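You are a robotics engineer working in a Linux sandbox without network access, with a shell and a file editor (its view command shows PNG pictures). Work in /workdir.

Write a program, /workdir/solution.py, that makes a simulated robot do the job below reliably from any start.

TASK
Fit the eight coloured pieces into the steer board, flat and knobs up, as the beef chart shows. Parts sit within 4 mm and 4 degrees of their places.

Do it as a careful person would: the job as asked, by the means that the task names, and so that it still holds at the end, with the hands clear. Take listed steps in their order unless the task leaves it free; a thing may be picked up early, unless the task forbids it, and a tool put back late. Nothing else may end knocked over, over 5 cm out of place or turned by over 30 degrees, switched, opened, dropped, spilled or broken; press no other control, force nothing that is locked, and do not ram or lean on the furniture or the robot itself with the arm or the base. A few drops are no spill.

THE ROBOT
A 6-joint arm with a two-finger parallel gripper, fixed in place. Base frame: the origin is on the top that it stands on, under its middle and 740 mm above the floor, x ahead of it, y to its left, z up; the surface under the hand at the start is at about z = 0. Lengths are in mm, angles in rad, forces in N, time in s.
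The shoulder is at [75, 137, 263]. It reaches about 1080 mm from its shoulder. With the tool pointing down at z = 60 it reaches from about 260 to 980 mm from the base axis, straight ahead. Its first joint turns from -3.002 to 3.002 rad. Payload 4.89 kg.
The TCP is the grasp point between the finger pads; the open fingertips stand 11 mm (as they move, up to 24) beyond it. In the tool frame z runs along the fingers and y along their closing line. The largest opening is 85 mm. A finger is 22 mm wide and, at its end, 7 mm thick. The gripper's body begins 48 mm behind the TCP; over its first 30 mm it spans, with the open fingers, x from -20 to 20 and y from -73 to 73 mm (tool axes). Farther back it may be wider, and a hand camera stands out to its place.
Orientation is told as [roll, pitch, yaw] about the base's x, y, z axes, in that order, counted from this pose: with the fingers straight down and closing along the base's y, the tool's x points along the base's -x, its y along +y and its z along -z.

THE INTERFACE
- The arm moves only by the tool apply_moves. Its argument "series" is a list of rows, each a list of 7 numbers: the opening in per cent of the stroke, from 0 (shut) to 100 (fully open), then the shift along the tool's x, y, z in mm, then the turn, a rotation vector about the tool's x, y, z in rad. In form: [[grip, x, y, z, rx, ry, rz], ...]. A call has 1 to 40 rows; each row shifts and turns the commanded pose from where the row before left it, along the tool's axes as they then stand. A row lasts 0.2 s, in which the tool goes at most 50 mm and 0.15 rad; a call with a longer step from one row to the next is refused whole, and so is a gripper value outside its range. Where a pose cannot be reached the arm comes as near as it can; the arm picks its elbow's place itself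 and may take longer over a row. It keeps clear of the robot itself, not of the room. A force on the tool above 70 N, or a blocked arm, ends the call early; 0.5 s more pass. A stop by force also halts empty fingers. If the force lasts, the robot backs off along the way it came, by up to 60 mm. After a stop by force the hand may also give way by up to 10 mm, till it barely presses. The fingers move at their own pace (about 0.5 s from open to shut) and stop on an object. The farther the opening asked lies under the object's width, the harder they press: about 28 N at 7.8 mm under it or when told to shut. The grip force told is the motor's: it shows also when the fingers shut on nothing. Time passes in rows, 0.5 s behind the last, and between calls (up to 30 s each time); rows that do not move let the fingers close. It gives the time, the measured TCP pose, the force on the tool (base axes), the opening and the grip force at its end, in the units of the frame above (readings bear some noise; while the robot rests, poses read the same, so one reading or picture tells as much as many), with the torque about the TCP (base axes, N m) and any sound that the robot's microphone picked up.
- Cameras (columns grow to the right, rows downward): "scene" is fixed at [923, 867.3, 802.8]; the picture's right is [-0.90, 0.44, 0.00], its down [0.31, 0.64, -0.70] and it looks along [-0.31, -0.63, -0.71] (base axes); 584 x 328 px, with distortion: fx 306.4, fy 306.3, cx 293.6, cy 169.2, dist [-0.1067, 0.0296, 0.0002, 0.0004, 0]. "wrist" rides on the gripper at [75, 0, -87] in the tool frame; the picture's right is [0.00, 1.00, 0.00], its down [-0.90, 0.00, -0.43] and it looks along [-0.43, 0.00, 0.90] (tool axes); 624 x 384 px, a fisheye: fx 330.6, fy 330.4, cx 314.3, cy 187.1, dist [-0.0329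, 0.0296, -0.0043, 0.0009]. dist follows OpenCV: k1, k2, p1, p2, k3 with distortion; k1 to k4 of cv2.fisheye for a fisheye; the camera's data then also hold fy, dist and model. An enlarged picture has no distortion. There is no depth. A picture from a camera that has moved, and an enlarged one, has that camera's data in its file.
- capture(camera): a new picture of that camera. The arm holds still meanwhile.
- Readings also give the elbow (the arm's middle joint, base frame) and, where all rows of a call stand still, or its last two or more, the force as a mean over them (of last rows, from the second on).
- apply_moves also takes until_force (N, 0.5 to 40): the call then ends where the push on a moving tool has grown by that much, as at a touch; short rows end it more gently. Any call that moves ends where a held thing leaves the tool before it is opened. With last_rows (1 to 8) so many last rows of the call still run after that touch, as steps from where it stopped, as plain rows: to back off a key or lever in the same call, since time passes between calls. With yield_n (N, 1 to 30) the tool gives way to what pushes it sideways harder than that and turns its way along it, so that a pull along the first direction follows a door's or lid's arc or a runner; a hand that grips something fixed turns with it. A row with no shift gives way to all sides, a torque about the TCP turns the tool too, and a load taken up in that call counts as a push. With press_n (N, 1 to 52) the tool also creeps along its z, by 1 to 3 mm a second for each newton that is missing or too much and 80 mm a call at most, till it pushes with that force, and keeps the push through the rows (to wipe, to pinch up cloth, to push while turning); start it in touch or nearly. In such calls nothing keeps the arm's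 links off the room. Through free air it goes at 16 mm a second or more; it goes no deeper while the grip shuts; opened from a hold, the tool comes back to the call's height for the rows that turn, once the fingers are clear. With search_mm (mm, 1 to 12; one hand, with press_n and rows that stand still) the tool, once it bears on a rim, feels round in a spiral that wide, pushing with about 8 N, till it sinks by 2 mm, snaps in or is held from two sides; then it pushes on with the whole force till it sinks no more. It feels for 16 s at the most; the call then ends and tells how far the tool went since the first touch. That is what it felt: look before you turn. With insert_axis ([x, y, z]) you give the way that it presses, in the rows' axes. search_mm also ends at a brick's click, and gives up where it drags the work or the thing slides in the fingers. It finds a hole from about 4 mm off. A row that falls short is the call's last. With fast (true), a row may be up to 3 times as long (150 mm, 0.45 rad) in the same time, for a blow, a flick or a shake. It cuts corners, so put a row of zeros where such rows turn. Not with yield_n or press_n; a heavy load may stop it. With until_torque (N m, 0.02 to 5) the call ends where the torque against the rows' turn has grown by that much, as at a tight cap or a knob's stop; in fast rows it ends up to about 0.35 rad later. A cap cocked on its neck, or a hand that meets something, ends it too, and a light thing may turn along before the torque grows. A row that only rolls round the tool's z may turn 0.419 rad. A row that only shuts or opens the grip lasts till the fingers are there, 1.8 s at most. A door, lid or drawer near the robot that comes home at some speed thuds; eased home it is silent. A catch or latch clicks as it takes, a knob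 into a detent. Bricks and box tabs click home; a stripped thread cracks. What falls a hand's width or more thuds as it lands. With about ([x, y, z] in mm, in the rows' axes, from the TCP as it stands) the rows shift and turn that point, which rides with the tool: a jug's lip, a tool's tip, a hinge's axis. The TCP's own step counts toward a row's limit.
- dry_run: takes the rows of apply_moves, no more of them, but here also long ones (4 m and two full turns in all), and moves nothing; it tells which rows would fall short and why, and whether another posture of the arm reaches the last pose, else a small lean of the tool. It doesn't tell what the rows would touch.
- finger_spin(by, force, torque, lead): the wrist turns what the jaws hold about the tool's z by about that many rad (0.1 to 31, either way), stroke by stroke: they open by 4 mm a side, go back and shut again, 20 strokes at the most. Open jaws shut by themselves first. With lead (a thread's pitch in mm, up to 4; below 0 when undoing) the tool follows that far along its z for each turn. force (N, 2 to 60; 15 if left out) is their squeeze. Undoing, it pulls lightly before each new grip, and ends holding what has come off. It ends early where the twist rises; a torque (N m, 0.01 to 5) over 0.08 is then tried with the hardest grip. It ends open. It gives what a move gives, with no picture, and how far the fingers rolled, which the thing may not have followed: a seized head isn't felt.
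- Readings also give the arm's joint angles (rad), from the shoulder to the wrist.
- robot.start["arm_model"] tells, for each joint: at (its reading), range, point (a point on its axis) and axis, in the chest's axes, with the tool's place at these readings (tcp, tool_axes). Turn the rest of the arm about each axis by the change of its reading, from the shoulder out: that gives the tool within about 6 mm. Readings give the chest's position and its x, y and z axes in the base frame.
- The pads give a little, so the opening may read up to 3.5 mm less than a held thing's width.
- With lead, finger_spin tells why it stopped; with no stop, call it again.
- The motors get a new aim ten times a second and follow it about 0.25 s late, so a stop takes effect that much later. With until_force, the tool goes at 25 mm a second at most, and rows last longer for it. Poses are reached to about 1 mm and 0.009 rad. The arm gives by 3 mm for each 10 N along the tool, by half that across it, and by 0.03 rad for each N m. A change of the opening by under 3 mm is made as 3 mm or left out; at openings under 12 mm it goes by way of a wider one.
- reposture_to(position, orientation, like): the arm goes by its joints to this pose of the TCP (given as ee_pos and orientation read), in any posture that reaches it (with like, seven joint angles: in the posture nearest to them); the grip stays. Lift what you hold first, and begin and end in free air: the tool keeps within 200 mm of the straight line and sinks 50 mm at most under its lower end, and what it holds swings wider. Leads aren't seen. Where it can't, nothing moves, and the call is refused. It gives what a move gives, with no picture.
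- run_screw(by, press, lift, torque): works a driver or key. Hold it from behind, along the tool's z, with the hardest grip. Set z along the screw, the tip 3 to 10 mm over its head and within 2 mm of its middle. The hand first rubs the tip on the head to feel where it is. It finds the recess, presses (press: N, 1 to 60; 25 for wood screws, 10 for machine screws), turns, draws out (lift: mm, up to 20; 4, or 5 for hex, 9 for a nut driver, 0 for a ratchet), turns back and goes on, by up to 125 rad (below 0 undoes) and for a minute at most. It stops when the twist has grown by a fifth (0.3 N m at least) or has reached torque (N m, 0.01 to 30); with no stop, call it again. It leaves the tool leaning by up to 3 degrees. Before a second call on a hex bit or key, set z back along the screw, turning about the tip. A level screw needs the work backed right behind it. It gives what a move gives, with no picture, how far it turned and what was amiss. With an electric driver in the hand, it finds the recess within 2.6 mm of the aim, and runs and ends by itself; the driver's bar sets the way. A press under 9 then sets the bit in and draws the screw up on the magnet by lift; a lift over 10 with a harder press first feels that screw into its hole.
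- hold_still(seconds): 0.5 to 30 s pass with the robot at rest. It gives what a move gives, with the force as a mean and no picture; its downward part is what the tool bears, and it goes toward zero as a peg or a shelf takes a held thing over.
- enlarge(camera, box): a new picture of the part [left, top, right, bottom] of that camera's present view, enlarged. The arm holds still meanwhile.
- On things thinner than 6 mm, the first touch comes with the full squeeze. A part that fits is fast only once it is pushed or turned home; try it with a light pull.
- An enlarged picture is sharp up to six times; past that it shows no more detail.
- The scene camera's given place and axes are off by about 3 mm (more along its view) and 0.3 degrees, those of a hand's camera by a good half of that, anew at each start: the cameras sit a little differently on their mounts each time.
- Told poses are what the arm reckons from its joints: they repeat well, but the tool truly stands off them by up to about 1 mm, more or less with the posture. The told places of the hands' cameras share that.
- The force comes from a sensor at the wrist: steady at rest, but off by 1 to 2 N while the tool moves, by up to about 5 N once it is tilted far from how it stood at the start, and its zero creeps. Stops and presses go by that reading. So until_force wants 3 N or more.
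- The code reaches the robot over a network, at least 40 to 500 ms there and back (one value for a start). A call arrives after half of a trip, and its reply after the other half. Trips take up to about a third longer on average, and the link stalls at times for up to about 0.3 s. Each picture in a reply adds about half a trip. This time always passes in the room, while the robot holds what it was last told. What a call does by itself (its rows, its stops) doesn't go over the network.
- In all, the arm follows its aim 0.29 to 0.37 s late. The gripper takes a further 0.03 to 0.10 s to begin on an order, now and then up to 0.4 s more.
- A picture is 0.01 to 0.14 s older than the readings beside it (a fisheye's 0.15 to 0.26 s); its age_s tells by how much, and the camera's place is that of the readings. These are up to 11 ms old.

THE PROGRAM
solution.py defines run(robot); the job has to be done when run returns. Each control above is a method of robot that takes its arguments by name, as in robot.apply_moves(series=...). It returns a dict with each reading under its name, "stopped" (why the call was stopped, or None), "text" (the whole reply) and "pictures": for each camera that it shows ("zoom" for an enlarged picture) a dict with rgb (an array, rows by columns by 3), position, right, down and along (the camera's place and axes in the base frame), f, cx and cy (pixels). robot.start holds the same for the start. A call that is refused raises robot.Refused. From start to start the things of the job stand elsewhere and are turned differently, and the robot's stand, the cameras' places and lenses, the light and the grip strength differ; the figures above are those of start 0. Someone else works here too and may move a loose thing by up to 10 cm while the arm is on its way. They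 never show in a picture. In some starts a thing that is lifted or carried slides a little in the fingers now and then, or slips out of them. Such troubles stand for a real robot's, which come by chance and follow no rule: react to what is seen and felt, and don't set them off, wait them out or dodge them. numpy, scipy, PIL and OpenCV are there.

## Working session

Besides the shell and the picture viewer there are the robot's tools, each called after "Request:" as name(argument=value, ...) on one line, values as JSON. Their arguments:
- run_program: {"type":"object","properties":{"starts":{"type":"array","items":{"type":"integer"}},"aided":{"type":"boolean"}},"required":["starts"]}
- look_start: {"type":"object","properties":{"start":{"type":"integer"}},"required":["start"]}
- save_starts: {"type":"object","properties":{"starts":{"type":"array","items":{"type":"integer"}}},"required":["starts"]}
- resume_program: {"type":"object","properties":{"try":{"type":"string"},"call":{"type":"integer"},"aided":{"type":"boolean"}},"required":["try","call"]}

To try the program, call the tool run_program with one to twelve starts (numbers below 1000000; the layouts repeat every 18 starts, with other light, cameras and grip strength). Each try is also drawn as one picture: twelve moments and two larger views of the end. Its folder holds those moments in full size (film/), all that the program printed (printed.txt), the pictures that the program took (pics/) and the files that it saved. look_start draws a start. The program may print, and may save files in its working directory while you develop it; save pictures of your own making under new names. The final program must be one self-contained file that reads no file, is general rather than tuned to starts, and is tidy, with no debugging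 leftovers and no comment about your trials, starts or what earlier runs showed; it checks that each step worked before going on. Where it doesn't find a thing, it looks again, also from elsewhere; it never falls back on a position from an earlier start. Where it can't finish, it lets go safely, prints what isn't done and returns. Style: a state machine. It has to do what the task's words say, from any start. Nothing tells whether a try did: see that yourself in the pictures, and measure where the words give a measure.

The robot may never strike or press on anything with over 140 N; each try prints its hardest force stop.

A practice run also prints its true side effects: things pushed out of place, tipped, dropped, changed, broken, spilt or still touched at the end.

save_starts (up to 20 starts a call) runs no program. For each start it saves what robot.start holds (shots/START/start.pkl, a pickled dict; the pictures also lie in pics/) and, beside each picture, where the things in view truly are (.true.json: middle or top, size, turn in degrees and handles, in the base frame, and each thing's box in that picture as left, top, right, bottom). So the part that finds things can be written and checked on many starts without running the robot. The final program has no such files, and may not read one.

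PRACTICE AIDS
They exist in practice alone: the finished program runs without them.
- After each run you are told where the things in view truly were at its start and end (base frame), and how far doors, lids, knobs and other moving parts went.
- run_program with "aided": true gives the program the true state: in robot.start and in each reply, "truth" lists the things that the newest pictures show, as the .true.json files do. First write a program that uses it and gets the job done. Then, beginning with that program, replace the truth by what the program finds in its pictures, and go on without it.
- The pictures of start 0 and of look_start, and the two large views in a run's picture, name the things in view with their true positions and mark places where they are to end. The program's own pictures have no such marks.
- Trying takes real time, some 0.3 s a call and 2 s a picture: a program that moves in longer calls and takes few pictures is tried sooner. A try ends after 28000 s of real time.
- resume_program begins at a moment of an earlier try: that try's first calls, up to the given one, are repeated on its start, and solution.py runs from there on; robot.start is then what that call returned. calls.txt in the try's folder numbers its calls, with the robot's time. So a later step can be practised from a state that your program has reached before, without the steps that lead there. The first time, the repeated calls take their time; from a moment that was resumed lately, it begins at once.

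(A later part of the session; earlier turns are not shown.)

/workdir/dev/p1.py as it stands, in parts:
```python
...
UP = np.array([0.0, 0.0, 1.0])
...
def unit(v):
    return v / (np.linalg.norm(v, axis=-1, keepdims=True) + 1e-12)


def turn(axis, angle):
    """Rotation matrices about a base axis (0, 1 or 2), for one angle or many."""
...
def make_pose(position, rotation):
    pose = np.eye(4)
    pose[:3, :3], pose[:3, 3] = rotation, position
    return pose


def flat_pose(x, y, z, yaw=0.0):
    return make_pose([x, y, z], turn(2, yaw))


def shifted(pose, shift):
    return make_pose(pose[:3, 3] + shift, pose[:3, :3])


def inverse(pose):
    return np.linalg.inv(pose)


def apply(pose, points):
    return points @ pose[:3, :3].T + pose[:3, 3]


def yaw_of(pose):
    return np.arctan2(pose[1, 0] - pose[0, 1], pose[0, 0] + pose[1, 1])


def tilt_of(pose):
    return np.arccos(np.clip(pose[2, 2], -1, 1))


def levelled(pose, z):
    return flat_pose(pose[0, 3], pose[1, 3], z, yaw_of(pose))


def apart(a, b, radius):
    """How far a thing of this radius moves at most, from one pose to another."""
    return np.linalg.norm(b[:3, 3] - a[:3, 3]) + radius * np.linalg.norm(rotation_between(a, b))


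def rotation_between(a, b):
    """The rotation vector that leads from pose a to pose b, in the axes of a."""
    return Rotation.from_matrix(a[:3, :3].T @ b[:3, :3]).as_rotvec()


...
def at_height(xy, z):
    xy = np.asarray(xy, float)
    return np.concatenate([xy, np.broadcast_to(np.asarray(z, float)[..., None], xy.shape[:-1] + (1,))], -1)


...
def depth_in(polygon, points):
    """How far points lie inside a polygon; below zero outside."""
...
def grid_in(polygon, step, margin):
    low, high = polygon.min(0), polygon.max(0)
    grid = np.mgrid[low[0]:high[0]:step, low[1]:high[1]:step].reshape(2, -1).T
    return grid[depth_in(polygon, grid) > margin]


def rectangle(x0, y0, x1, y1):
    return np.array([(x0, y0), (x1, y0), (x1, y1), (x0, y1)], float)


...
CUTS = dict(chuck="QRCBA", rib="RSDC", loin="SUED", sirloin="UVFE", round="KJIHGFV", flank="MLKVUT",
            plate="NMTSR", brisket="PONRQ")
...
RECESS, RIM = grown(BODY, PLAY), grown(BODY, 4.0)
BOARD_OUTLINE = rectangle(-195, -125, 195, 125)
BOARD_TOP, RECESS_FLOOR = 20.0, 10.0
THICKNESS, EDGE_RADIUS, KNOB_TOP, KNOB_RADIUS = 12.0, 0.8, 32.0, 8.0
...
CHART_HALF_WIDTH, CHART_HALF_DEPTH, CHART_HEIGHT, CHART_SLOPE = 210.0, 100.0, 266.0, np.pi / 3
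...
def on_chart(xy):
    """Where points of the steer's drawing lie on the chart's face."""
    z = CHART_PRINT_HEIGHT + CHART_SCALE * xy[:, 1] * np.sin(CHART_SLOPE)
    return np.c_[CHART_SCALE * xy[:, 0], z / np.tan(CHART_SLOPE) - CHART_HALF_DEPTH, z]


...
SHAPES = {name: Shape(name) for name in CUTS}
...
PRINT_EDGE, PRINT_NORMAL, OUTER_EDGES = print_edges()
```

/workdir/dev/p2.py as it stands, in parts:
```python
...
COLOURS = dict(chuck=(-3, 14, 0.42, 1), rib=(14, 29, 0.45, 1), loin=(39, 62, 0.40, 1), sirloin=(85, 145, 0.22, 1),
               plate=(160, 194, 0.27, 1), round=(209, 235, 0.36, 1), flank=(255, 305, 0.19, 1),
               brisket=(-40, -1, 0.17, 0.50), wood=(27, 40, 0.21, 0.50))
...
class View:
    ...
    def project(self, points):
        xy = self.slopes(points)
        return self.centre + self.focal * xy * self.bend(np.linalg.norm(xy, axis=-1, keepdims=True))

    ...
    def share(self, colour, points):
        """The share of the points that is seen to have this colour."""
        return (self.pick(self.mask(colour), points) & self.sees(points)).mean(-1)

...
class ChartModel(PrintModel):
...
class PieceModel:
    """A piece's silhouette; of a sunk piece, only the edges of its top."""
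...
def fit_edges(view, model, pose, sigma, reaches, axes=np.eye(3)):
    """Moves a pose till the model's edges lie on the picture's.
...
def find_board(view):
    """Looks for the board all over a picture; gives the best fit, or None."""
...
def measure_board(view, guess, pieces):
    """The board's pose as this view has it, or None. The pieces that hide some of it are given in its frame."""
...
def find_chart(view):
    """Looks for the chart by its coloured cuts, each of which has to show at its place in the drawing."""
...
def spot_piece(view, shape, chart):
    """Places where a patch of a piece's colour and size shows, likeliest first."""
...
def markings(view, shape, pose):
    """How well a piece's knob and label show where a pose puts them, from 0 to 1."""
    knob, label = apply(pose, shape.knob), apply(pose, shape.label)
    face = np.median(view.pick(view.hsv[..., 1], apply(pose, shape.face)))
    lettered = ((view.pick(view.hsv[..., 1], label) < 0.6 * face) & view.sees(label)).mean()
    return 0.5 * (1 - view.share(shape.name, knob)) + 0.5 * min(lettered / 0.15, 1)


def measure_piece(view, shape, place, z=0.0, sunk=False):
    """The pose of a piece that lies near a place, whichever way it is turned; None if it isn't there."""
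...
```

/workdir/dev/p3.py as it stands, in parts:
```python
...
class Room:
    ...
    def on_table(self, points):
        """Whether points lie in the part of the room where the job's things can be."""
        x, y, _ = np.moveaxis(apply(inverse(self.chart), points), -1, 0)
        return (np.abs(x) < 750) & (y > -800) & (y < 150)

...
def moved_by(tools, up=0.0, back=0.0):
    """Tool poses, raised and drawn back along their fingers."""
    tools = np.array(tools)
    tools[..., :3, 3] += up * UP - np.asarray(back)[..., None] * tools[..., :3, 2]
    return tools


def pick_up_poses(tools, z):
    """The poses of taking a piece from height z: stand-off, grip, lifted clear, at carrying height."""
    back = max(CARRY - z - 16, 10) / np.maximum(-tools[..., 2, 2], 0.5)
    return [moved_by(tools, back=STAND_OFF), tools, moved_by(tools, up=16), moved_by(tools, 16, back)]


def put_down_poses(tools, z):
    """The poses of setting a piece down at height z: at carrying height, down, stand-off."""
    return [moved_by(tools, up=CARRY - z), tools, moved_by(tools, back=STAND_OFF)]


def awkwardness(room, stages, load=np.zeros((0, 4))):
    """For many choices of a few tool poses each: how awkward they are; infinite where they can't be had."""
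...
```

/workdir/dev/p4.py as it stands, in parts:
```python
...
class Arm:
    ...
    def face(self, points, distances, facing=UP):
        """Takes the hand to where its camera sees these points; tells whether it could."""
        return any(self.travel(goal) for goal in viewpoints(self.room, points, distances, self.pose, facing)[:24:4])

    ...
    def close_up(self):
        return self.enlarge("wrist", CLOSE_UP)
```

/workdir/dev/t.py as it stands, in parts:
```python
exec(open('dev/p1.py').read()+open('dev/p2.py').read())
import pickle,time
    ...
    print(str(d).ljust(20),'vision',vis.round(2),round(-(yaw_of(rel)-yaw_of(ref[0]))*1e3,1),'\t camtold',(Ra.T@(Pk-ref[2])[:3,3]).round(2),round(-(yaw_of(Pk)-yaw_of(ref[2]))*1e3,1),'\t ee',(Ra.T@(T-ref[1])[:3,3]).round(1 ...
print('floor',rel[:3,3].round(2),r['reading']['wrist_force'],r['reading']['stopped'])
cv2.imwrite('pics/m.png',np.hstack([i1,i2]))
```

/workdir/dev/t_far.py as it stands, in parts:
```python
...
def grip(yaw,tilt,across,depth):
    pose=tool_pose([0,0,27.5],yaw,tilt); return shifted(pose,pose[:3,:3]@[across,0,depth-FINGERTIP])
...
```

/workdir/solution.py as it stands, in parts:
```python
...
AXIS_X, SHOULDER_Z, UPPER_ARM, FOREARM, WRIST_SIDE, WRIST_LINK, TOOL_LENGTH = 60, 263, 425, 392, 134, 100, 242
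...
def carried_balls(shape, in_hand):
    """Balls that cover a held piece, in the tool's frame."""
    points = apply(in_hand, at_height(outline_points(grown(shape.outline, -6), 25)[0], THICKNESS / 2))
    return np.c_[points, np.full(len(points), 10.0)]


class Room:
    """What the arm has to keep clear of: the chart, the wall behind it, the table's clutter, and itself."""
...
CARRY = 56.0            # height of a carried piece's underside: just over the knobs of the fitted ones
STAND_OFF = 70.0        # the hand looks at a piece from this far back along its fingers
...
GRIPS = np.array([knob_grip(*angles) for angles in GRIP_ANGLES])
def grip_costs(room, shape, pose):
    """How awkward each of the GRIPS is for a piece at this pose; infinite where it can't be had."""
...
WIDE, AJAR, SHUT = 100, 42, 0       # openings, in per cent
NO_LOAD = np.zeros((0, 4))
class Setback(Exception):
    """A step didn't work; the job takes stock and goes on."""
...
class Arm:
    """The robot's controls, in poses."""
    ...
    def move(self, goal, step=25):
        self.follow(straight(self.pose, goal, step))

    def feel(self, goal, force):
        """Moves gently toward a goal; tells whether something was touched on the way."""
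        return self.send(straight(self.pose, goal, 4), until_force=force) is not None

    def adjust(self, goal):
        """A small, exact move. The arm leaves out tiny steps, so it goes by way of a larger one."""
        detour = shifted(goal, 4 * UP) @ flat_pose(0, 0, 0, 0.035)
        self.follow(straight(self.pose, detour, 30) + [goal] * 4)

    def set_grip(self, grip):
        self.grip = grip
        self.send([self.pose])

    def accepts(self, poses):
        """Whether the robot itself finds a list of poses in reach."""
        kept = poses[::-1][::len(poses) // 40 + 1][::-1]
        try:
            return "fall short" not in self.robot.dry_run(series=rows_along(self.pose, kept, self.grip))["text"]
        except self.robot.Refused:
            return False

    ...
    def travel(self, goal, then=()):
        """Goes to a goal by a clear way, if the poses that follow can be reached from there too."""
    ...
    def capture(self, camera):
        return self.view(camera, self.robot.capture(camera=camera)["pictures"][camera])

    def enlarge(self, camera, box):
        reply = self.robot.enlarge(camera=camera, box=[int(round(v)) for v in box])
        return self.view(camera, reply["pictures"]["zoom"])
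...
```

```bash
cd /workdir && python - <<'E'
s=open('dev/p1.py').read()
i=s.index('HEAD = ');j=s.index('TAIL = ')
s=s[:i]+'''HEAD = np.array([(-95.7, 66.7), (-122.3, 74.1), (-126.4, 86.0), (-120.1, 98.1), (-132.2, 90.0), (-136.3, 75.0),
                 (-147.5, 68.5), (-157.9, 48.2), (-172.0, 23.8), (-169.5, 13.1), (-156.1, 9.0), (-132.5, 20.9),
                 (-112.4, 10.3), (-96.2, -16.0), (-83.5, -28.5)])
LEGS = [np.array(leg) for leg in (
    [(-64.9, -47.9), (-59.9, -73.3), (-60.8, -93.5), (-66.1, -102.2), (-47.9, -102.2), (-47, -74.1), (-38, -49.9)],
    [(-36.9, -49.9), (-33.2, -71.9), (-31.0, -93.9), (-35.0, -101.2), (-19.0, -101.2), (-21, -73.7), (-16.7, -49.9)],
    [(91.9, -40.4), (103.9, -68.0), (100.2, -93.9), (95.0, -101.2), (112.2, -101.2), (119.2, -63.9), (116.5, -40.2)],
    [(115.2, -40.2), (128.0, -65.8), (128.1, -93.9), (123.1, -102.2), (141.0, -102.2), (145.1, -62), (141.1, -40.2)])]
'''+s[j:]
open('dev/p1.py','w').write(s)
s=open('dev/p2.py').read()
s+='''

def measure_loose(view, shape, place, board):
    """The pose of a piece near a place, flat on the table or lying anyhow on the board; None if it isn't there."""
    sight = (place - view.origin) / (place[2] - view.origin[2])
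    near_board = board is not None and depth_in(BOARD_OUTLINE, apply(inverse(board), place)) > -shape.radius - 10
    fits = []
    for z in (0.0, RECESS_FLOOR, BOARD_TOP + 1, BOARD_TOP + 12)[:4 if near_board else 1]:
        fit = measure_piece(view, shape, place + z * sight, z)
        if fit is None:
            continue
        fits.append((fit.share + 0.1, fit))
        for lean in ((0, 0), (0.25, 0), (-0.25, 0), (0, 0.25), (0, -0.25)) if near_board else ():
            pose = fit.pose @ make_pose([0, 0, 0], turn(0, lean[0]) @ turn(1, lean[1]))
            leaning = fit_edges(view, PieceModel(view, shape, pose), pose, [5, 5, 8, 0.2, 0.2, 0.1], [6, 4, 2, 1.5, 1])
            fits.append((leaning.share, leaning))
    fits = [(score + markings(view, shape, fit.pose), fit) for score, fit in fits
            if fit.share > 0.55 and fit.count > 0.3 * len(shape.edge) and fit.pose[2, 3] > -8]
    if not fits:
        return None
    pose = max(fits, key=lambda pair: pair[0])[1].pose
    if tilt_of(pose) < 0.04:
        for z in (0.0, RECESS_FLOOR, BOARD_TOP + 1):
            if abs(pose[2, 3] - z) < 5 or not near_board:
                return levelled(pose, z)
    return pose


def measure_seated(view, shape, board, guess):
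    """The pose, in the board's frame, of a piece that lies down in the recess near a guess; else None."""
    pose = board @ guess
    if view.share(shape.name, apply(pose, shape.face)) < 0.35:
        return None
    model = PieceModel(view, shape, pose, sunk=True)
    flat = fit_edges(view, model, pose, [2, 2, 0.1, 0.001, 0.001, 0.03], [4, 2, 1])
    free = fit_edges(view, model, flat.pose, [2, 2, 5, 0.05, 0.05, 0.03], [2, 1.5, 1])
    raised = apply(inverse(board) @ free.pose, shape.corners)[:, 2].max() - RECESS_FLOOR - THICKNESS
    print("   seated", shape.name, round(flat.share, 2), flat.count, round(free.share, 2), round(raised, 1),
          (inverse(shape.seat) @ inverse(board) @ flat.pose)[:2, 3].round(2), round(np.degrees(yaw_of(inverse(board) @ flat.pose)), 2))  # DEBUG
    if flat.share < 0.5 or (raised > 6 and free.count > flat.count):
        return None
    return levelled(inverse(board) @ flat.pose, RECESS_FLOOR)
'''
open('dev/p2.py','w').write(s)
E
cat > dev/p5.py <<'E'


# --------------------------------------------------------------------------- the way into the recess

ORDER = ("round", "chuck", "sirloin", "rib", "loin", "brisket", "flank", "plate")
HOVER = 26.0            # height of a piece's underside while it is lined up: just over the fitted ones
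ALLOWED_SHIFT, ALLOWED_TURN = 3.0, np.radians(3)       # a piece that sits farther off than this is fitted anew


def way_in(shape, seated):
    """Where a piece has the most room to go down, that room, and where it then leaves the most to the others."""
    offsets = np.mgrid[-3:3.1:0.2, -3:3.1:0.2].reshape(2, -1).T
    offsets = offsets[np.linalg.norm(offsets, axis=1) <= 3]
    own = shape.outline + shape.home
    moved, others = own + offsets[:, None], [apply(pose, at_height(SHAPES[name].outline, 0))[:, :2]
                                             for name, pose in seated.items()]
    gaps = [depth_in(RECESS, moved), -depth_in(own, RECESS - offsets[:, None])]
    for other in others:
        gaps += [-depth_in(other, moved), -depth_in(own, other - offsets[:, None])]
    room = np.concatenate(gaps, 1).min(1)
    entry = np.argmax(room - 0.05 * np.linalg.norm(offsets, axis=1))
    waiting = [other.home - shape.home for other in SHAPES.values()
               if other is not shape and other.name not in seated and len(set(CUTS[other.name]) & set(CUTS[shape.name])) > 1]
    away = -unit(np.sum([unit(way) for way in waiting], 0)) if waiting else np.zeros(2)
    wish = room - 10 * np.maximum(0.6 - room, 0) if not waiting else (
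        offsets @ away - 0.4 * (offsets**2).sum(1) - 10 * np.maximum(0.6 - room, 0))
    return shape.home + offsets[entry], room[entry], shape.home + offsets[np.argmax(wish)]


# --------------------------------------------------------------------------- the job

MOST_SETBACKS = 8       # for any one piece


class Job:
    """A state machine: each state is a method that does one step, checks it and returns the next state."""

    def __init__(self, robot):
        self.robot = robot
        self.room = Room()
        self.arm = Arm(robot, self.room)
        self.chart_in_scene = None      # the chart as the scene camera has it, to notice when it is moved
        self.board = None
        self.seated = {}                # the fitted pieces' poses, in the board's frame
        self.sightings = {}             # where each loose piece was last seen
        self.overview = None            # the latest picture of the whole board
        self.shape = None               # the piece in work
        self.piece = None               # its pose while it lies
        self.grip = None                # the tool's pose in its frame
        self.misses = 0                 # how often it has caught on an edge since it was taken
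        self.setbacks = Counter()
        self.takes = Counter()

    def run(self):
        state = self.survey
        while state is not None:
            try:
                print(f"[{self.arm.reading['time']:.0f}]", state.__name__, self.shape and self.shape.name)  # DEBUG
                state = state()
            except (Setback, self.robot.Refused) as trouble:
                name = self.shape.name if self.shape else "board"
                print(f"Setback with the {name}: {trouble}")
                self.setbacks[name] += 1
                state = self.recover if self.setbacks[name] <= MOST_SETBACKS + 3 else self.give_up

    # ----- looking round

    def sweep(self):
        """Yields pictures of the table that the hand camera takes from one place after another."""
        for distance, heights in ((600, (430, 520)), (230, (300, 380, 460)), (880, (430, 520))):
            for bearing in np.radians([0, 35, 70, 105, -35, -70, -105]):
                target = np.array([AXIS_X + distance * np.cos(bearing), distance * np.sin(bearing), 0])
                if self.room.chart is not None and not self.room.on_table(target):
                    continue
                if self.arm.face(target + at_height(rectangle(-60, -60, 60, 60), 0), heights):
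                    yield self.arm.capture("wrist")

    def views(self):
        """Yields the scene camera's picture, then those of a sweep, with the scene again in between."""
        yield self.arm.capture("scene")
        for view in self.sweep():
            yield view
            yield self.arm.capture("scene")

    def spots(self, view, shape):
        return [place for place in spot_piece(view, shape, self.room.chart) if self.room.on_table(place)]

    def look_over_scene(self):
        """A new picture of the scene; notes where loose pieces show and whether the chart still stands there."""
        scene = self.arm.capture("scene")
        chart = find_chart(scene)
        if chart is not None and self.chart_in_scene is not None and apart(chart, self.chart_in_scene, 200) > 25:
            self.room.chart = self.chart_in_scene = chart
            self.measure_chart()
        for name, shape in SHAPES.items():
            spots = self.spots(scene, shape)
            if spots and name not in self.seated:
                self.sightings[name] = spots[0]
        return scene

    def measure_chart(self):
        chart = self.room.chart
        normal = chart[:3, :3] @ (0, -np.sin(CHART_SLOPE), np.cos(CHART_SLOPE))
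        if self.arm.face(apply(chart, on_chart(PRINT_EDGE[::10])), (380, 450, 520), normal):
            fit = fit_edges(self.arm.close_up(), ChartModel(), chart, [15, 15, 2, 0.004, 0.004, 0.05], [12, 6, 3, 1.5])
            print("   chart", fit.share, fit.count, (inverse(chart) @ fit.pose)[:3, 3])  # DEBUG
            if fit.share > 0.6:
                self.room.chart = levelled(fit.pose, 0)

    def seated_pieces(self):
        return [(SHAPES[name], pose, THICKNESS - 3) for name, pose in self.seated.items()]

    def survey(self):
        """Finds the chart, which the arm must not touch."""
        self.arm.move(shifted(self.arm.pose, max(340 - self.arm.pose[2, 3], 5) * UP))
        self.room.chart = next((chart for chart in map(find_chart, self.views()) if chart is not None), None)
        if self.room.chart is None:
            raise Setback("the chart is nowhere to be seen")
        self.chart_in_scene = self.room.chart
        self.look_over_scene()
        self.measure_chart()
        return self.seek_board

    def seek_board(self):
        """Finds the board, and makes sure of it from above."""
        self.board = None
        for view in self.views():
            fit = find_board(view)
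            if fit is not None and self.room.on_table(fit.pose[:3, 3]) and self.look_at_board(levelled(fit.pose, 0)):
                return self.inspect
        raise Setback("the board is nowhere to be seen")

    def look_at_board(self, guess):
        """Measures the board from above, and the pieces in it; tells whether it was there."""
        if not self.arm.face(apply(guess, at_height(grid_in(RIM, 20, -12), BOARD_TOP)), (260, 300, 350)):
            return False
        view = self.overview = self.arm.close_up()
        fit = measure_board(view, guess, self.seated_pieces())
        if fit is None:
            fit = find_board(view)
            fit = fit and measure_board(view, fit.pose, self.seated_pieces())
        if fit is None:
            return False
        self.board = levelled(fit.pose, 0)
        print("   board", round(fit.share, 2), fit.count, fit.pose[:3, 3].round(1), np.degrees(yaw_of(fit.pose)).round(2))  # DEBUG
        poses = {name: measure_seated(view, shape, fit.pose, shape.seat) for name, shape in SHAPES.items()}
        self.seated = {name: pose for name, pose in poses.items() if pose is not None}
        return True

    def is_fitted(self, name):
        pose = self.seated.get(name)
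        return (pose is not None and np.linalg.norm(pose[:2, 3] - SHAPES[name].home) < ALLOWED_SHIFT
                and abs(yaw_of(pose)) < ALLOWED_TURN)

    def check(self):
        """Looks at the board anew."""
        if self.room.chart is None:
            return self.survey
        return self.inspect if self.board is not None and self.look_at_board(self.board) else self.seek_board

    def inspect(self):
        """Chooses the next piece, by what the board was last seen to hold."""
        waiting = [name for name in ORDER if not self.is_fitted(name)
                   and max(self.setbacks[name], self.takes[name]) < MOST_SETBACKS]
        if not waiting:
            return self.finish
        self.shape = SHAPES[min(waiting, key=lambda name: self.setbacks[name] // 3)]
        if self.shape.name not in self.seated:
            return self.find
        self.piece = self.board @ self.seated.pop(self.shape.name)
        return self.approach

    # ----- taking a piece

    def looks_for(self, shape):
        """Yields pictures that may show a piece well enough to measure it, the cheapest first."""
        yield self.overview
        scene = self.look_over_scene()
        places = self.spots(scene, shape)[:3]
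        for place in places:
            corner = np.clip(scene.project(place) - (48, 27), 0, scene.size - (96, 54))
            yield self.arm.enlarge("scene", (*corner, *(corner + (96, 54))))
        if shape.name in self.sightings and not places:
            places = [self.sightings[shape.name]]
        yield from self.looks_at(places)
        for view in self.sweep():
            yield from self.looks_at(self.spots(view, shape)[:2])

    def looks_at(self, places):
        for place in places:
            if self.arm.face(place + at_height(rectangle(-70, -70, 70, 70), 0), (240, 300, 380)):
                yield self.arm.close_up()

    def measure_in(self, view):
        """The pose of the piece in work, wherever it shows in a picture; or None."""
        poses = (measure_loose(view, self.shape, place, self.board) for place in self.spots(view, self.shape)[:3])
        return next((pose for pose in poses if pose is not None), None)

    def find(self):
        """Finds the piece in work."""
        for view in self.looks_for(self.shape):
            self.piece = self.measure_in(view)
            if self.piece is not None:
                self.sightings[self.shape.name] = self.piece[:3, 3]
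                return self.approach
        self.setbacks[self.shape.name] += 2
        raise Setback("it is nowhere to be seen")

    def approach(self):
        """Brings the hand over the knob, till a look from there shows that it stands right."""
        for looks in range(5):
            costs = grip_costs(self.room, self.piece, self.board @ self.shape.seat)
            stand_offs = moved_by(self.piece @ GRIPS, back=STAND_OFF)
            near = np.array([apart(pose, self.arm.pose, 100) < 20 for pose in stand_offs]) & (looks > 0)
            costs -= 1.5 * near
            for _ in range(10):
                best = np.argmin(costs)
                if not np.isfinite(costs[best]):
                    raise Setback("its knob is out of reach")
                self.grip = GRIPS[best]
                stand_off, *rest = pick_up_poses(self.piece @ self.grip, self.piece[2, 3])
                print("   grip", np.degrees(GRIP_KINDS[best, :2]).round(), GRIP_KINDS[best, 2], costs[best].round(1), near[best], self.piece[:3, 3].round(1), np.degrees([yaw_of(self.piece), tilt_of(self.piece)]).round(1))  # DEBUG
                if near[best] and self.arm.accepts([stand_off, *rest]):
                    return self.grasp
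                if not near[best] and self.arm.travel(stand_off, rest):
                    break
                costs[[apart(self.grip, other, 100) < 15 for other in GRIPS]] = np.inf
            else:
                raise Setback("no way leads to its knob")
            self.piece = self.measure_in(self.arm.close_up())
            if self.piece is None:
                self.overview = self.arm.capture("wrist")
                raise Setback("it no longer lies where it was seen")
        raise Setback("it doesn't lie still")

    def grasp(self):
        """Takes the piece by its knob and lifts it."""
        stand_off, tool, *lift = pick_up_poses(self.piece @ self.grip, self.piece[2, 3])
        self.takes[self.shape.name] += 1
        self.arm.move(moved_by(tool, back=50), moved_by(tool, back=28))
        if self.arm.feel(tool, 7, 4):
            raise Setback("the fingers met something on their way to the knob")
        self.arm.set_grip(SHUT)
        print("   width", self.arm.reading["width"], self.arm.reading["wrist_force"], (inverse(tool) @ self.arm.pose)[:3, 3].round(1))  # DEBUG
        if not self.arm.holds_knob:
            raise Setback("the fingers missed the knob")
        self.grip = inverse(self.piece) @ self.arm.pose
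        self.misses = 0
        self.arm.load = carried_balls(self.shape, inverse(self.grip))
        self.arm.move(*lift)
        return self.carry

    # ----- carrying it

    def held_pose(self):
        if not self.arm.holds_knob:
            raise Setback("it slipped out of the fingers")
        return self.arm.pose @ inverse(self.grip)

    def carry(self):
        """Takes the piece to above its seat, if it can be fitted as it is held."""
        self.held_pose()
        over, *rest = stages = put_down_poses(self.board @ self.shape.seat @ self.grip, RECESS_FLOOR)
        upright = -0.3 < self.grip[2, 0] < 0.58 and abs(self.grip[2, 1]) < 0.3
        cost = awkwardness(self.room, [pose[None] for pose in stages])[0]
        print("   carry cost", cost, upright)  # DEBUG
        return self.align if upright and cost < REGRIP_COST + 4 and self.arm.travel(over, rest) else self.set_aside

    def free_places(self):
        """Places on the bare table, among the job's things, that have room for the piece in work."""
        scene = self.look_over_scene()
        others = [place[:2] for name, place in self.sightings.items()
                  if name != self.shape.name and name not in self.seated]
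        known = np.array([place[:2] for place in self.sightings.values()]
                         + list(apply(self.board, at_height(BOARD_OUTLINE, 0))[:, :2]), np.float32)
        places = at_height(grid_in(cv2.convexHull(known)[:, 0].astype(float), 25, 0), 0)
        need = self.shape.radius
        free = depth_in(BOARD_OUTLINE, apply(inverse(self.board), places)) < -need - 15
        free &= apply(inverse(self.room.chart), places)[:, 1] < -CHART_HALF_DEPTH - need - 15
        for other in others:
            free &= np.linalg.norm(places[:, :2] - other, axis=1) > need + 75
        places = places[free]
        patch = places[:, None] + at_height(grid_in(rectangle(-need, -need, need, need), 8, 0), 0)
        coloured = sum(scene.share(colour, patch) for colour in COLOURS)
        return places[np.argsort(coloured + np.linalg.norm(places - self.board[:3, 3], axis=1) / 5000)]

    def set_aside(self):
        """Sets the piece down where it can be taken with a grip that also serves at its seat."""
        here = self.held_pose()
        poses = np.array([flat_pose(*place, yaw) for place in self.free_places()[:60]
                          for yaw in np.radians(np.arange(0, 360, 15))]).reshape(-1, 4, 4)
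        if not len(poses):
            raise Setback("the table has no free place")
        costs = awkwardness(self.room, put_down_poses(poses @ self.grip, 0), self.arm.load)
        costs += np.repeat(np.arange(len(poses) // 24), 24) / 60 + np.linalg.norm(poses[:, :3, 3] - here[:3, 3], axis=1) / 600
        order = np.argsort(costs)[:np.isfinite(costs).sum()][:200:10]
        seat = self.board @ self.shape.seat
        for index in sorted(order, key=lambda i: costs[i] + grip_costs(self.room, poses[i], seat).min())[:5]:
            over, *rest = put_down_poses(poses[index] @ self.grip, 0)
            if self.arm.travel(over, rest):
                self.set_down()
                return self.approach
        raise Setback("no way leads to a free place")

    def set_down(self):
        """Lowers the piece till it touches, and lets it go."""
        height = self.held_pose()[2, 3]
        if height > 12:
            self.arm.feel(shifted(self.arm.pose, (8 - height) * UP), 5, 4)
        if self.arm.holds_knob and self.held_pose()[2, 3] < 10:
            self.arm.feel(shifted(self.arm.pose, -14 * UP), 4, 2)
        self.piece = levelled(self.held_pose(), 0)
        self.sightings[self.shape.name] = self.piece[:3, 3]
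        self.let_go()

    def let_go(self):
        self.arm.load = NO_LOAD
        self.arm.set_grip(RELEASE)
        self.arm.move(moved_by(self.arm.pose, back=25))
        self.arm.grip = AJAR
        self.arm.move(moved_by(self.arm.pose, back=STAND_OFF - 25))

    # ----- fitting it

    def sight(self):
        """Measures the board and the held piece in one picture; gives the piece's pose in the board's frame."""
        view, shape = self.arm.capture("wrist"), self.shape
        held = inverse(self.board) @ self.held_pose()
        board = measure_board(view, self.board, self.seated_pieces() + [(shape, held, 0)])
        if board is None:
            return None
        self.board = levelled(board.pose, 0)
        pose = board.pose @ inverse(self.board) @ self.held_pose()
        model = PieceModel(view, shape, pose)
        firm = fit_edges(view, model, pose, [3, 3, 0.2, 0.002, 0.002, 0.05], [5, 2.5, 1.5, 1])
        free = fit_edges(view, model, firm.pose, [4, 4, 4, 0.15, 0.15, 0.1], [5, 2.5, 1.5, 1])
        slid = free.count > 1.1 * firm.count or apart(firm.pose, free.pose, 40) > 4
        fit = free if slid else firm
        d = inverse(firm.pose) @ free.pose  # DEBUG
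        print("   sight board", round(board.share, 2), board.count, board.spread[[0, 1, 2]].round(2), board.pose[:3, 3].round(1), "firm", round(firm.share, 2), firm.count, (inverse(pose) @ firm.pose)[:3, 3].round(1), "free", round(free.share, 2), d[:3, 3].round(1), np.degrees(rotation_between(firm.pose, free.pose)).round(1), slid)  # DEBUG
        if fit.share < 0.5:
            raise Setback("it doesn't show in the fingers as it was taken")
        held = inverse(board.pose) @ fit.pose
        self.grip = inverse(self.board @ held) @ self.arm.pose
        return held

    def tool_for(self, place, z):
        """The tool's pose that puts the held piece at a place and height in the board's frame."""
        return self.board @ flat_pose(*place, z) @ self.grip

    def align(self):
        """Lines the piece up just above its way into the recess."""
        entry, room, _ = way_in(self.shape, self.seated)
        for looks in range(7):
            held = self.sight()
            if held is None:
                raise Setback("the board no longer lies where it was seen")
            error = apart(levelled(held, 0), flat_pose(*entry, 0), 0.8 * self.shape.radius)
            print("   align", (held[:2, 3] - entry).round(2), held[2, 3].round(1), np.degrees(yaw_of(held)).round(2), "error", error.round(2), "room", room.round(2))  # DEBUG
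            if held[2, 3] > HOVER + 8:
                self.arm.move(self.tool_for(entry, held[2, 3]))
                if self.arm.feel(self.tool_for(entry, HOVER), 6, 4):
                    raise Setback("it met something above its seat")
            elif error < max(0.35 * room, 0.3) + 0.08 * looks and tilt_of(held) < 0.03:
                return self.insert
            else:
                self.arm.adjust(self.tool_for(entry, HOVER))
        raise Setback("it couldn't be lined up")

    def insert(self):
        """Lowers the piece to the floor of the recess, slides it to its place and lets it go."""
        _, _, rest = way_in(self.shape, self.seated)
        self.arm.feel(shifted(self.arm.pose, (RECESS_FLOOR + 2 - self.held_pose()[2, 3]) * UP), 4, 2)
        print("   down", self.held_pose()[2, 3].round(1), self.arm.reading["stopped"], self.arm.reading["wrist_force"])  # DEBUG
        if self.held_pose()[2, 3] > RECESS_FLOOR + 3.5:
            self.misses += 1
            if self.misses > 3:
                raise Setback("it doesn't go into the recess")
            self.arm.move(shifted(self.arm.pose, (HOVER + 2 - self.held_pose()[2, 3]) * UP))
            return self.align
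        self.arm.feel(self.tool_for(rest, RECESS_FLOOR + 1.5), 4, 2)
        touched = self.arm.feel(shifted(self.arm.pose, -6 * UP), 4, 2)
        print("   floor", touched, self.held_pose()[2, 3].round(1), self.arm.reading["wrist_force"], "rest", (rest - self.shape.home).round(1))  # DEBUG
        self.held_pose()
        self.let_go()
        self.seated[self.shape.name] = flat_pose(*rest, RECESS_FLOOR)
        return self.check

    # ----- setbacks and the end

    def recover(self):
        """Gets the hand empty and into free air."""
        if self.arm.holds_knob:
            height = self.held_pose()[2, 3]
            self.arm.move(shifted(self.arm.pose, max(CARRY - height, 3) * UP))
            try:
                self.set_aside()
            except Setback:
                if self.arm.holds_knob:
                    self.set_down()
        self.arm.load = NO_LOAD
        if self.arm.pose[2, 3] < 100:
            self.let_go()
        self.arm.set_grip(AJAR)
        return self.check

    def give_up(self):
        """Lets go of what the hand holds, as gently as it still can."""
        try:
            if self.arm.holds_knob:
                self.set_down()
        except (Setback, self.robot.Refused):
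            self.arm.set_grip(AJAR)
        return self.finish

    def finish(self):
        missing = [name for name in ORDER if not self.is_fitted(name)]
        print("Not fitted: " + ", ".join(missing) if missing else "All eight pieces are in the board.")


def run(robot):
    Job(robot).run()
E
cat dev/p[1-5].py > solution.py; python -c "import solution"
```

```text
(no output)
```

Request:
run_program(starts=[0,17])

```text
start 0: the program ran to its end; ended at 594 s after 377 calls; force stops 0; side effects: none; picture: runs/011_start0/film.png
truly, at the start (base frame, mm): steer board middle [587.0, 188.0, 10.0], turned 140.0 degrees; chuck piece middle [220.0, -129.0, 16.0], turned 91.0 degrees; rib piece middle [404.0, -107.0, 16.0], turned 159.0 degrees; loin piece middle [804.0, 262.0, 16.0], turned -102.0 degrees; sirloin piece middle [340.0, 66.0, 16.0], turned 58.0 degrees; round piece middle [890.0, 372.0, 16.0], turned -135.0 degrees; flank piece middle [801.0, 509.0, 16.0], turned -114.0 degrees; plate piece middle [1029.0, 281.0, 16.0], turned 38.0 degrees; brisket piece middle [333.0, -326.0, 16.0], turned -148.0 degrees; beef chart middle [866.0, -23.0, 133.0], turned -132.0 degrees
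truly, at the end (base frame, mm): steer board middle [587.0, 188.0, 10.0], turned 140.0 degrees; chuck piece middle [612.0, 112.0, 26.0], turned 140.0 degrees; rib piece middle [567.0, 148.0, 26.0], turned 139.0 degrees; loin piece middle [532.0, 182.0, 26.0], turned 139.0 degrees; sirloin piece middle [498.0, 211.0, 26.0], turned 139.0 degrees; round piece middle [478.0, 256.0, 26.0], turned 139.0 degrees; flank piece middle [547.0, 250.0, 26.0], turned 139.0 degrees; plate piece middle [596.0, 207.0, 26.0], turned 139.0 degrees; brisket piece middle [644.0, 167.0, 26.0], turned 140.0 degrees; beef chart middle [866.0, -23.0, 133.0], turned -132.0 degrees
3
   sight board 0.88 418 [0.05 0.04 0.08] [586.4 189.   -0.7] firm 0.62 80 [ 0.2 -0.2  0.1] free 0.61 [0.  0.2 0.3] [-0.2 -0.2  0. ] False
   align [0.39 0.06] 25.4 -0.08 error 0.45 room -0.03
   sight board 0.89 418 [0.05 0.04 0.08] [586.7 189.1  -0.8] firm 0.65 84 [ 0.2  0.3 -0.1] free 0.66 [-0.  -0.1 -0.2] [ 0.2  0.1 -0.1] False
   align [ 0.11 -0.27] 26.6 -0.01 error 0.3 room -0.03
[527] insert flank
   down 12.2 None [-0.1, 0.0, -0.2]
   floor True 9.8 [0.6, -0.6, 0.9] rest [-0.4 -1.2]
[539] check flank
   board 0.89 677 [585.7 189.5  -0.6] 139.54
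   seated chuck 0.98 223 0.94 -1.3 [-0.63  0.21] 0.23
   seated rib 1.0 193 1.0 -0.3 [-0.74  0.37] -0.02
   seated loin 1.0 190 1.0 -0.5 [ 0.18 -1.84] 0.2
   seated sirloin 1.0 196 1.0 -1.7 [ 0.48 -1.69] -0.12
   seated round 1.0 262 1.0 -0.7 [ 0.43 -0.63] -0.2
   seated flank 1.0 199 1.0 -0.2 [-0.82 -0.97] -0.25
   seated brisket 1.0 177 1.0 1.6 [0.01 0.2 ] 0.24
[542] inspect flank
[542] find plate
[542] approach plate
   grip [175.  28.] 0.0 2.5 False [1028.2  288.3    0. ] [38.3  0. ]
   grip [175.  28.] 0.0 0.9 True [1025.7  284.9    0. ] [38.2  0. ]
[553] grasp plate
   width 15.7 [0.7, -0.7, 0.9] [-0.1 -0.2 -0.3]
[563] carry plate
   carry cost 0.07118601748647833 True
[568] align plate
   sight board 0.89 378 [0.11 0.06 0.18] [586.6 188.7  -0.7] firm 1.0 113 [ 1.2 -1.   0. ] free 1.0 [ 0.  -0.   0.1] [-0.2 -0.1 -0. ] False
   align [2.95 0.03] 58.5 0.09 error 3.01 room 0.1
   sight board 0.85 252 [0.12 0.07 0.14] [586.7 188.7  -0.9] firm 1.0 113 [-0.2  0.2 -0. ] free 1.0 [ 0. -0. -0.] [ 0.1 -0.1  0. ] False
   align [-0.29 -0.12] 26.3 -0.36 error 0.56 room 0.1
   sight board 0.85 249 [0.12 0.07 0.14] [586.9 188.5  -0.7] firm 1.0 113 [-0.4 -0.1 -0. ] free 1.0 [ 0.  -0.  -0.1] [-0.1 -0.1  0. ] False
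   align [-0.31 -0.26] 25.8 0.07 error 0.45 room 0.1
[576] insert plate
   down 12.3 None [2.0, -0.9, -0.7]
   floor True 9.8 [1.0, -0.2, -0.5] rest [ 0. -1.]
[588] check plate
   board 0.93 673 [585.6 189.3  -0.7] 139.54
   seated chuck 0.98 223 0.95 -1.4 [-0.63  0.21] 0.2
   seated rib 1.0 193 1.0 0.1 [-0.72  0.32] -0.04
   seated loin 1.0 190 1.0 -0.3 [ 0.33 -1.29] -0.21
   seated sirloin 1.0 196 1.0 -1.5 [ 0.51 -1.66] -0.15
   seated round 1.0 262 1.0 -0.7 [ 0.42 -0.63] -0.2
   seated flank 1.0 199 1.0 -1.5 [ 0.05 -0.83] -0.48
   seated plate 1.0 207 1.0 1.3 [ 0.77 -0.26] -0.19
   seated brisket 1.0 177 1.0 1.2 [-0.03  0.22] 0.18
[593] inspect plate
[593] finish plate
All eight pieces are in the board.

start 17: the program ran to its end; ended at 943 s after 665 calls; force stops 0; side effects: none; picture: runs/011_start17/film.png
truly, at the start (base frame, mm): steer board middle [456.0, 34.0, 10.0], turned -46.0 degrees; chuck piece middle [636.0, -357.0, 16.0], turned -165.0 degrees; rib piece middle [686.0, -178.0, 16.0], turned -96.0 degrees; loin piece middle [188.0, 182.0, 16.0], turned 65.0 degrees; sirloin piece middle [836.0, 77.0, 16.0], turned 75.0 degrees; round piece middle [329.0, 463.0, 16.0], turned 57.0 degrees; flank piece middle [83.0, 376.0, 16.0], turned 159.0 degrees; plate piece middle [314.0, 297.0, 16.0], turned 156.0 degrees; brisket piece middle [473.0, -305.0, 16.0], turned 17.0 degrees
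truly, at the end (base frame, mm): steer board middle [491.0, 13.0, 10.0], turned -49.0 degrees; chuck piece middle [479.0, 91.0, 26.0], turned -50.0 degrees; rib piece middle [517.0, 47.0, 26.0], turned -49.0 degrees; loin piece middle [434.0, -233.0, 16.0], turned -77.0 degrees; sirloin piece middle [579.0, -24.0, 26.0], turned -49.0 degrees; round piece middle [589.0, -72.0, 26.0], turned -49.0 degrees; flank piece middle [523.0, -55.0, 26.0], turned -49.0 degrees; plate piece middle [480.0, -5.0, 26.0], turned -50.0 degrees; brisket piece middle [437.0, 42.0, 26.0], turned -49.0 degrees; beef chart middle [604.0, 258.0, 133.0], turned -47.0 degrees
.1 [ 0.86 -0.27] -0.46
   seated flank 0.75 149 1.0 -2.1 [0.39 0.16] -0.06
   seated plate 1.0 207 1.0 -0.8 [ 1.39 -0.31] -0.12
   seated brisket 1.0 177 1.0 1.1 [-0.02 -0.94] 0.23
[882] inspect loin
[882] find loin
[882] approach loin
   grip [20.  0.] 0.0 0.3 False [ 451.7 -238.3    0. ] [-59.5   0. ]
   grip [15.  0.] 0.0 -1.2 True [ 447.5 -235.3    0. ] [-59.4   0. ]
[888] grasp loin
   width 15.6 [0.3, 0.5, 0.2] [0. 0. 0.]
[897] carry loin
   carry cost 0.035191337080953906 True
[901] align loin
   sight board 0.99 339 [0.08 0.08 0.12] [ 4.905e+02  1.290e+01 -2.000e-01] firm 1.0 121 [-0.1 -0.6  0. ] free 1.0 [-0.1 -0.1 -0. ] [-0.6  0.7 -0.1] False
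   align [-0.34 -3.  ] 55.9 0.03 error 3.04 room 0.93
   sight board 1.0 316 [0.07 0.08 0.1 ] [ 4.906e+02  1.290e+01 -1.000e-01] firm 0.7 87 [-3.2  0.1 -0. ] free 0.86 [ 0.6 -0.3  0.2] [-2.7 -4.2  0.2] True
   align [-2.63  0.23] 26.0 0.25 error 2.8 room 0.93
   sight board 1.0 309 [0.08 0.08 0.1 ] [4.904e+02 1.310e+01 3.000e-01] firm 0.8 103 [-2.2 -0.  -0. ] free 0.86 [-0.  -0.4  0.8] [-3.  -1.8 -0.3] True
   align [-2.69 -0.78] 26.8 -0.36 error 3.03 room 0.93
   sight board 1.0 282 [0.08 0.09 0.1 ] [490.5  13.2  -0. ] firm 0.54 68 [ 1.1 -0.6  0. ] free 1.0 [ 3.4  0.4 -1.3] [ 4.   5.  -0.2] True
   align [5.56 0.24] 26.3 -0.7 error 6.02 room 0.93
   sight board 1.0 315 [0.07 0.08 0.09] [ 4.905e+02  1.300e+01 -3.000e-01] firm 1.0 120 [ 0.3 -0.  -0. ] free 1.0 [ 0.  -0.  -0.1] [-0.1 -0.1 -0.1] False
   align [-0.93 -0.41] 24.8 0.19 error 1.14 room 0.93
   sight board 0.99 303 [0.08 0.09 0.1 ] [ 4.907e+02  1.290e+01 -3.000e-01] firm 0.82 103 [-3.5  0.4 -0.1] free 0.85 [ 0.2 -0.3  1.3] [-3.3 -5.4 -0. ] True
   align [-2.59  0.14] 26.7 0.01 error 2.6 room 0.93
   sight board 1.0 279 [0.08 0.09 0.1 ] [4.904e+02 1.310e+01 1.000e-01] firm 0.79 103 [-2.  -0.5 -0. ] free 0.79 [ 0.1 -0.2  1. ] [-1.8 -3.4 -0.1] False
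   align [-2.53  0.22] 26.1 0.23 error 2.69 room 0.93
Setback with the loin: it couldn't be lined up
[918] recover loin
[937] check loin
   board 0.99 769 [4.898e+02 1.150e+01 2.000e-01] -49.15
   seated chuck 1.0 224 1.0 0.7 [ 0.67 -0.17] -0.19
   seated rib 1.0 174 1.0 0.4 [ 0.84 -1.17] -0.11
   seated sirloin 1.0 168 1.0 0.7 [2.22 0.49] -0.13
   seated round 1.0 262 1.0 -1.1 [ 0.97 -0.36] -0.28
   seated flank 0.93 185 1.0 -2.2 [0.52 0.18] -0.01
   seated plate 1.0 207 1.0 -0.8 [ 1.39 -0.32] -0.13
   seated brisket 1.0 177 1.0 1.0 [-0.03 -0.93] 0.27
[943] inspect loin
[943] finish loin
Not fitted: loin
```

```bash
cd /workdir && grep -v "^   seated\|^\[.*\(inspect\|find\|check\|grasp\|insert\)" runs/011_start17/printed.txt | cut -c1-190 | head -110
```

```text
[0] survey None
   chart 0.9962264150943396 792 [-1.39785919 -4.02204375 -2.00902627]
[6] seek_board None
   board 0.84 932 [4.547e+02 3.210e+01 2.000e-01] -46.11
[10] approach round
   grip [5. 0.] 0.0 0.4 False [326.1 465.6   0. ] [57.6  0. ]
   grip [5. 0.] 0.0 -1.2 True [321.9 464.7   0. ] [57.4  0. ]
   width 15.6 [0.2, 0.6, 0.3] [ 0.1 -0.2 -0.3]
[24] carry round
   carry cost 0.03675078086206587 True
[31] align round
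   sight board 0.83 265 [0.19 0.09 0.23] [ 4.555e+02  3.390e+01 -1.000e-01] firm 1.0 198 [ 1.3 -0.4 -0.1] free 1.0 [-0. -0. -0.] [0.  0.2 0. ] False
   align [ 2.42 -1.4 ] 55.2 0.18 error 2.97 room 1.1
   sight board 0.85 287 [0.16 0.08 0.17] [4.558e+02 3.370e+01 4.000e-01] firm 0.99 197 [0.2 0.1 0.1] free 1.0 [-0.  0.  0.] [-0. -0. -0.] False
   align [ 0.17 -0.15] 26.4 0.23 error 0.44 room 1.1
   down 12.6 None [0.2, 0.2, -0.1]
   floor True 9.8 [-0.1, 0.1, 0.7] rest [0.4 0. ]
   board 0.9 898 [4.547e+02 3.200e+01 3.000e-01] -46.12
[50] approach chuck
   grip [45.  0.] 0.0 0.4 False [ 639.2 -367.4    0. ] [-165.4    0. ]
   grip [45.  0.] 0.0 -1.1 True [ 636.  -364.1    0. ] [-165.2    0. ]
   width 15.6 [0.0, 0.3, 0.7] [ 0.8 -0.4 -0.1]
[68] carry chuck
   carry cost 0.004490575420567438 True
[74] align chuck
   sight board 0.84 628 [0.04 0.05 0.08] [ 4.554e+02  3.340e+01 -3.000e-01] firm 0.93 155 [-0.2 -1.4 -0.1] free 0.92 [-0.   0.  -0.1] [-0.4  0.  -0.1] False
   align [-0.95  0.72] 53.8 0.05 error 1.23 room 2.69
   sight board 0.79 539 [0.05 0.05 0.07] [ 4.553e+02  3.340e+01 -1.000e-01] firm 0.99 164 [-0.1 -0.   0. ] free 1.0 [ 0.1  0.1 -0.2] [-0.4 -0.6 -0.3] False
   align [-0.44 -0.02] 25.8 0.09 error 0.51 room 2.69
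   down 11.9 None [0.1, 0.5, 0.1]
   floor True 9.6 [-0.1, 0.0, 0.4] rest [-0.4  0.2]
   board 0.89 816 [4.549e+02 3.200e+01 1.000e-01] -46.1
[91] approach sirloin
   grip [ 10. -10.] 0.0 1.5 False [833.1  78.5   0. ] [75.1  0. ]
   grip [ 15. -10.] 0.0 -0.0 True [827.2  76.9   0. ] [74.7  0. ]
   width 15.6 [-0.8, -0.1, 0.7] [ 0.5  0.  -0. ]
[105] carry sirloin
   carry cost 0.031190057562571646 True
[112] align sirloin
   sight board 0.89 395 [0.12 0.1  0.15] [ 4.554e+02  3.370e+01 -2.000e-01] firm 1.0 123 [ 0.9 -0.5 -0. ] free 1.0 [-0.1 -0.  -0.1] [-0.   0.8  0.1] False
   align [3.23 0.13] 56.3 0.39 error 3.5 room 3.16
   sight board 0.85 335 [0.12 0.12 0.11] [455.9  33.4   0. ] firm 1.0 123 [ 0.1  0.5 -0. ] free 1.0 [-0.1 -0.  -0.1] [-0.2  0.4 -0.1] False
   align [0.03 0.26] 26.9 0.2 error 0.4 room 3.16
   down 12.1 None [-0.2, 1.0, 0.0]
   floor True 9.7 [-0.7, 1.0, 0.4] rest [1.  0.4]
   board 0.89 815 [4.548e+02 3.200e+01 1.000e-01] -46.13
[130] approach rib
   grip [40.  0.] 0.0 0.3 False [ 695.3 -180.7    0. ] [-95.7   0. ]
   grip [40.  0.] 0.0 -1.2 True [ 691.  -177.2    0. ] [-95.5   0. ]
   width 15.6 [-0.1, 0.3, 0.1] [ 0.   0.2 -0.6]
[146] carry rib
   carry cost 0.0036623778711999673 True
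[150] align rib
   sight board 0.82 452 [0.06 0.06 0.07] [ 4.551e+02  3.330e+01 -3.000e-01] firm 0.95 127 [-0.8 -0.9 -0. ] free 0.94 [-0.2 -0.1 -0. ] [-1.   1.2 -0.2] False
   align [-2.05  0.8 ] 56.1 -0.33 error 2.41 room 3.0
   sight board 0.8 415 [0.06 0.06 0.05] [455.2  33.3   0. ] firm 0.99 133 [-0.2 -0.1  0.1] free 1.0 [-0.1 -0.1  0.1] [-0.9  0.3 -0.3] False
   align [-0.06  0.24] 26.2 0.22 error 0.39 room 3.0
   down 12.2 None [-0.3, -0.2, 0.3]
   floor True 9.9 [0.1, 0.1, 0.5] rest [-0.8  0.4]
   board 0.88 792 [4.548e+02 3.200e+01 1.000e-01] -46.13
[168] approach loin
   grip [345.  20.] 0.0 1.3 False [184.7 184.8   0. ] [65.5  0. ]
   grip [350.  20.] 0.0 -0.1 True [181.2 182.8   0. ] [65.6  0. ]
   width 15.6 [1.1, 0.1, 0.2] [-0.6 -0.5 -0.5]
[182] carry loin
   carry cost 0.06087420379826143 True
[187] align loin
   sight board 0.75 278 [0.07 0.12 0.18] [455.7  34.2   0. ] firm 1.0 100 [ 1.2 -0.9  0. ] free 1.0 [ 0.  -0.   0.1] [-0.4 -1.  -0. ] False
   align [ 1.24 -2.24] 55.5 0.23 error 2.71 room 2.1
   sight board 0.8 296 [0.06 0.07 0.13] [4.561e+02 3.410e+01 2.000e-01] firm 0.77 82 [-2.   0.4 -0. ] free 0.77 [ 0.  -0.  -0.1] [-0.1 -0.4 -0. ] False
   align [-2.63 -0.29] 25.2 -0.66 error 3.08 room 2.1
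   sight board 0.78 292 [0.06 0.07 0.13] [4.557e+02 3.400e+01 3.000e-01] firm 1.0 100 [ 1.8 -0.3  0.1] free 1.0 [ 0.  -0.1  0.1] [-1.3 -0.4 -0.1] False
   align [2.95 0.07] 26.1 0.46 error 3.25 room 2.1
   sight board 0.8 295 [0.06 0.07 0.14] [4.557e+02 3.410e+01 3.000e-01] firm 1.0 100 [ 0.1 -0.2  0.1] free 0.54 [-1.6  0.5  1.7] [-2.7 -4.5  3.7] True
   align [-1.17  0.42] 27.6 3.3 error 3.4 room 2.1
   sight board 0.79 296 [0.07 0.07 0.13] [4.558e+02 3.410e+01 3.000e-01] firm 0.47 56 [-0.4 -0.2  0. ] free 0.61 [1.2 0.4 1.3] [ 4.7 -7.5 -0.4] True
   align [-0.36  0.51] 27.8 0.83 error 1.16 room 2.1
   sight board 0.79 307 [0.07 0.07 0.15] [4.559e+02 3.410e+01 4.000e-01] firm 0.68 83 [0.4 0.6 0. ] free 0.7 [0.  0.1 0.4] [ 0.9 -0.  -0.2] False
   align [0.25 0.6 ] 25.6 0.31 error 0.85 room 2.1
   down 18.4 stopped in row 6: the force on the tool changed by as much as was asked; the commanded pose now lies on the row's line, as far along as the tool got [-1.7, -0.3, 0.3]
[203] align loin
   sight board 0.8 310 [0.07 0.07 0.15] [455.9  34.2   0.5] firm 0.81 76 [ 3.3 -1.1  0. ] free 0.95 [-1.2 -0.2 -0.7] [-0.7  7.  -0. ] True
   align [ 3.16 -1.49] 28.1 -0.65 error 3.92 room 2.1
   sight board 0.79 297 [0.07 0.07 0.15] [4.561e+02 3.410e+01 2.000e-01] firm 0.91 85 [0.3 0.  0. ] free 1.0 [-0.4  0.  -1.1] [0.3 8.8 0.1] True
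   align [-0.44  1.02] 24.6 -0.06 error 1.15 room 2.1
   sight board 0.78 293 [0.06 0.07 0.15] [4.56e+02 3.42e+01 1.00e-01] firm 0.99 90 [-0.5  0.1  0. ] free 0.67 [-1.   0.1 -0.1] [-4.2 -5.6  2.7] True
   align [-1.16 -0.53] 25.6 2.56 error 2.94 room 2.1
   sight board 0.82 304 [0.06 0.07 0.14] [4.563e+02 3.400e+01 4.000e-01] firm 0.98 91 [ 1.5 -0.7 -0. ] free 0.98 [-0.3  0.4  0.1] [3.7 5.1 0.4] True
   align [ 1.39 -0.21] 26.7 -2.79 error 3.22 room 2.1
   sight board 0.8 292 [0.06 0.07 0.15] [4.56e+02 3.41e+01 3.00e-01] firm 0.62 64 [-1.3  0.5  0. ] free 0.75 [-1.6 -0.3  0.3] [ 2.   1.  -3.3] True
   align [-3.07  0.64] 25.9 -0.06 error 3.17 room 2.1
   sight board 0.76 292 [0.06 0.07 0.15] [4.56e+02 3.41e+01 1.00e-01] firm 0.67 71 [-3.   0.2 -0.1] free 0.68 [-0.2  0.3  1.1] [ 2.7 -0.5  0.1] False
   align [-3.01 -0.07] 26.0 -0.24 error 3.16 room 2.1
   sight board 0.81 298 [0.07 0.07 0.15] [4.561e+02 3.410e+01 3.000e-01] firm 0.54 61 [-2.6  0.2 -0. ] free 0.62 [-0.  -0.2 -0.1] [1.8 0.4 0.1] True
   align [-3.1   0.24] 26.3 -0.29 error 3.3 room 2.1
Setback with the loin: it couldn't be lined up
[219] recover loin
   board 0.88 792 [4.548e+02 3.180e+01 3.000e-01] -46.16
[245] approach loin
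   grip [30.  0.] 0.0 0.3 False [ 419.1 -204.5    0. ] [-74.9   0. ]
   grip [30.  0.] 0.0 -1.2 True [ 414.7 -202.2    0. ] [-74.8   0. ]
   width 15.6 [-0.1, -0.1, 0.7] [-0.4  0.2  0.3]
[261] carry loin
   carry cost 0.007337890955045597 True
[265] align loin
   sight board 0.82 347 [0.15 0.16 0.13] [4.552e+02 3.340e+01 1.000e-01] firm 0.98 121 [-0.9 -1.2 -0. ] free 0.98 [ 0.  -0.  -0.1] [-0.3 -0.2 -0.1] False
   align [-0.33 -0.01] 54.9 -0.14 error 0.42 room 2.03
   sight board 0.82 323 [0.14 0.16 0.11] [ 4.554e+02  3.340e+01 -2.000e-01] firm 1.0 124 [-0.   0.5 -0.1] free 0.83 [-4.5 -0.1  2.8] [ -6.  -13.1  -1.9] True
   align [-3.93 -0.02] 28.9 -1.61 error 4.98 room 2.03
   sight board 0.8 263 [0.13 0.14 0.12] [4.552e+02 3.350e+01 3.000e-01] firm 0.73 102 [-2.2 -1.2 -0. ] free 0.83 [-0.5 -0.3  0.4] [-3.   7.6 -0.3] True
```

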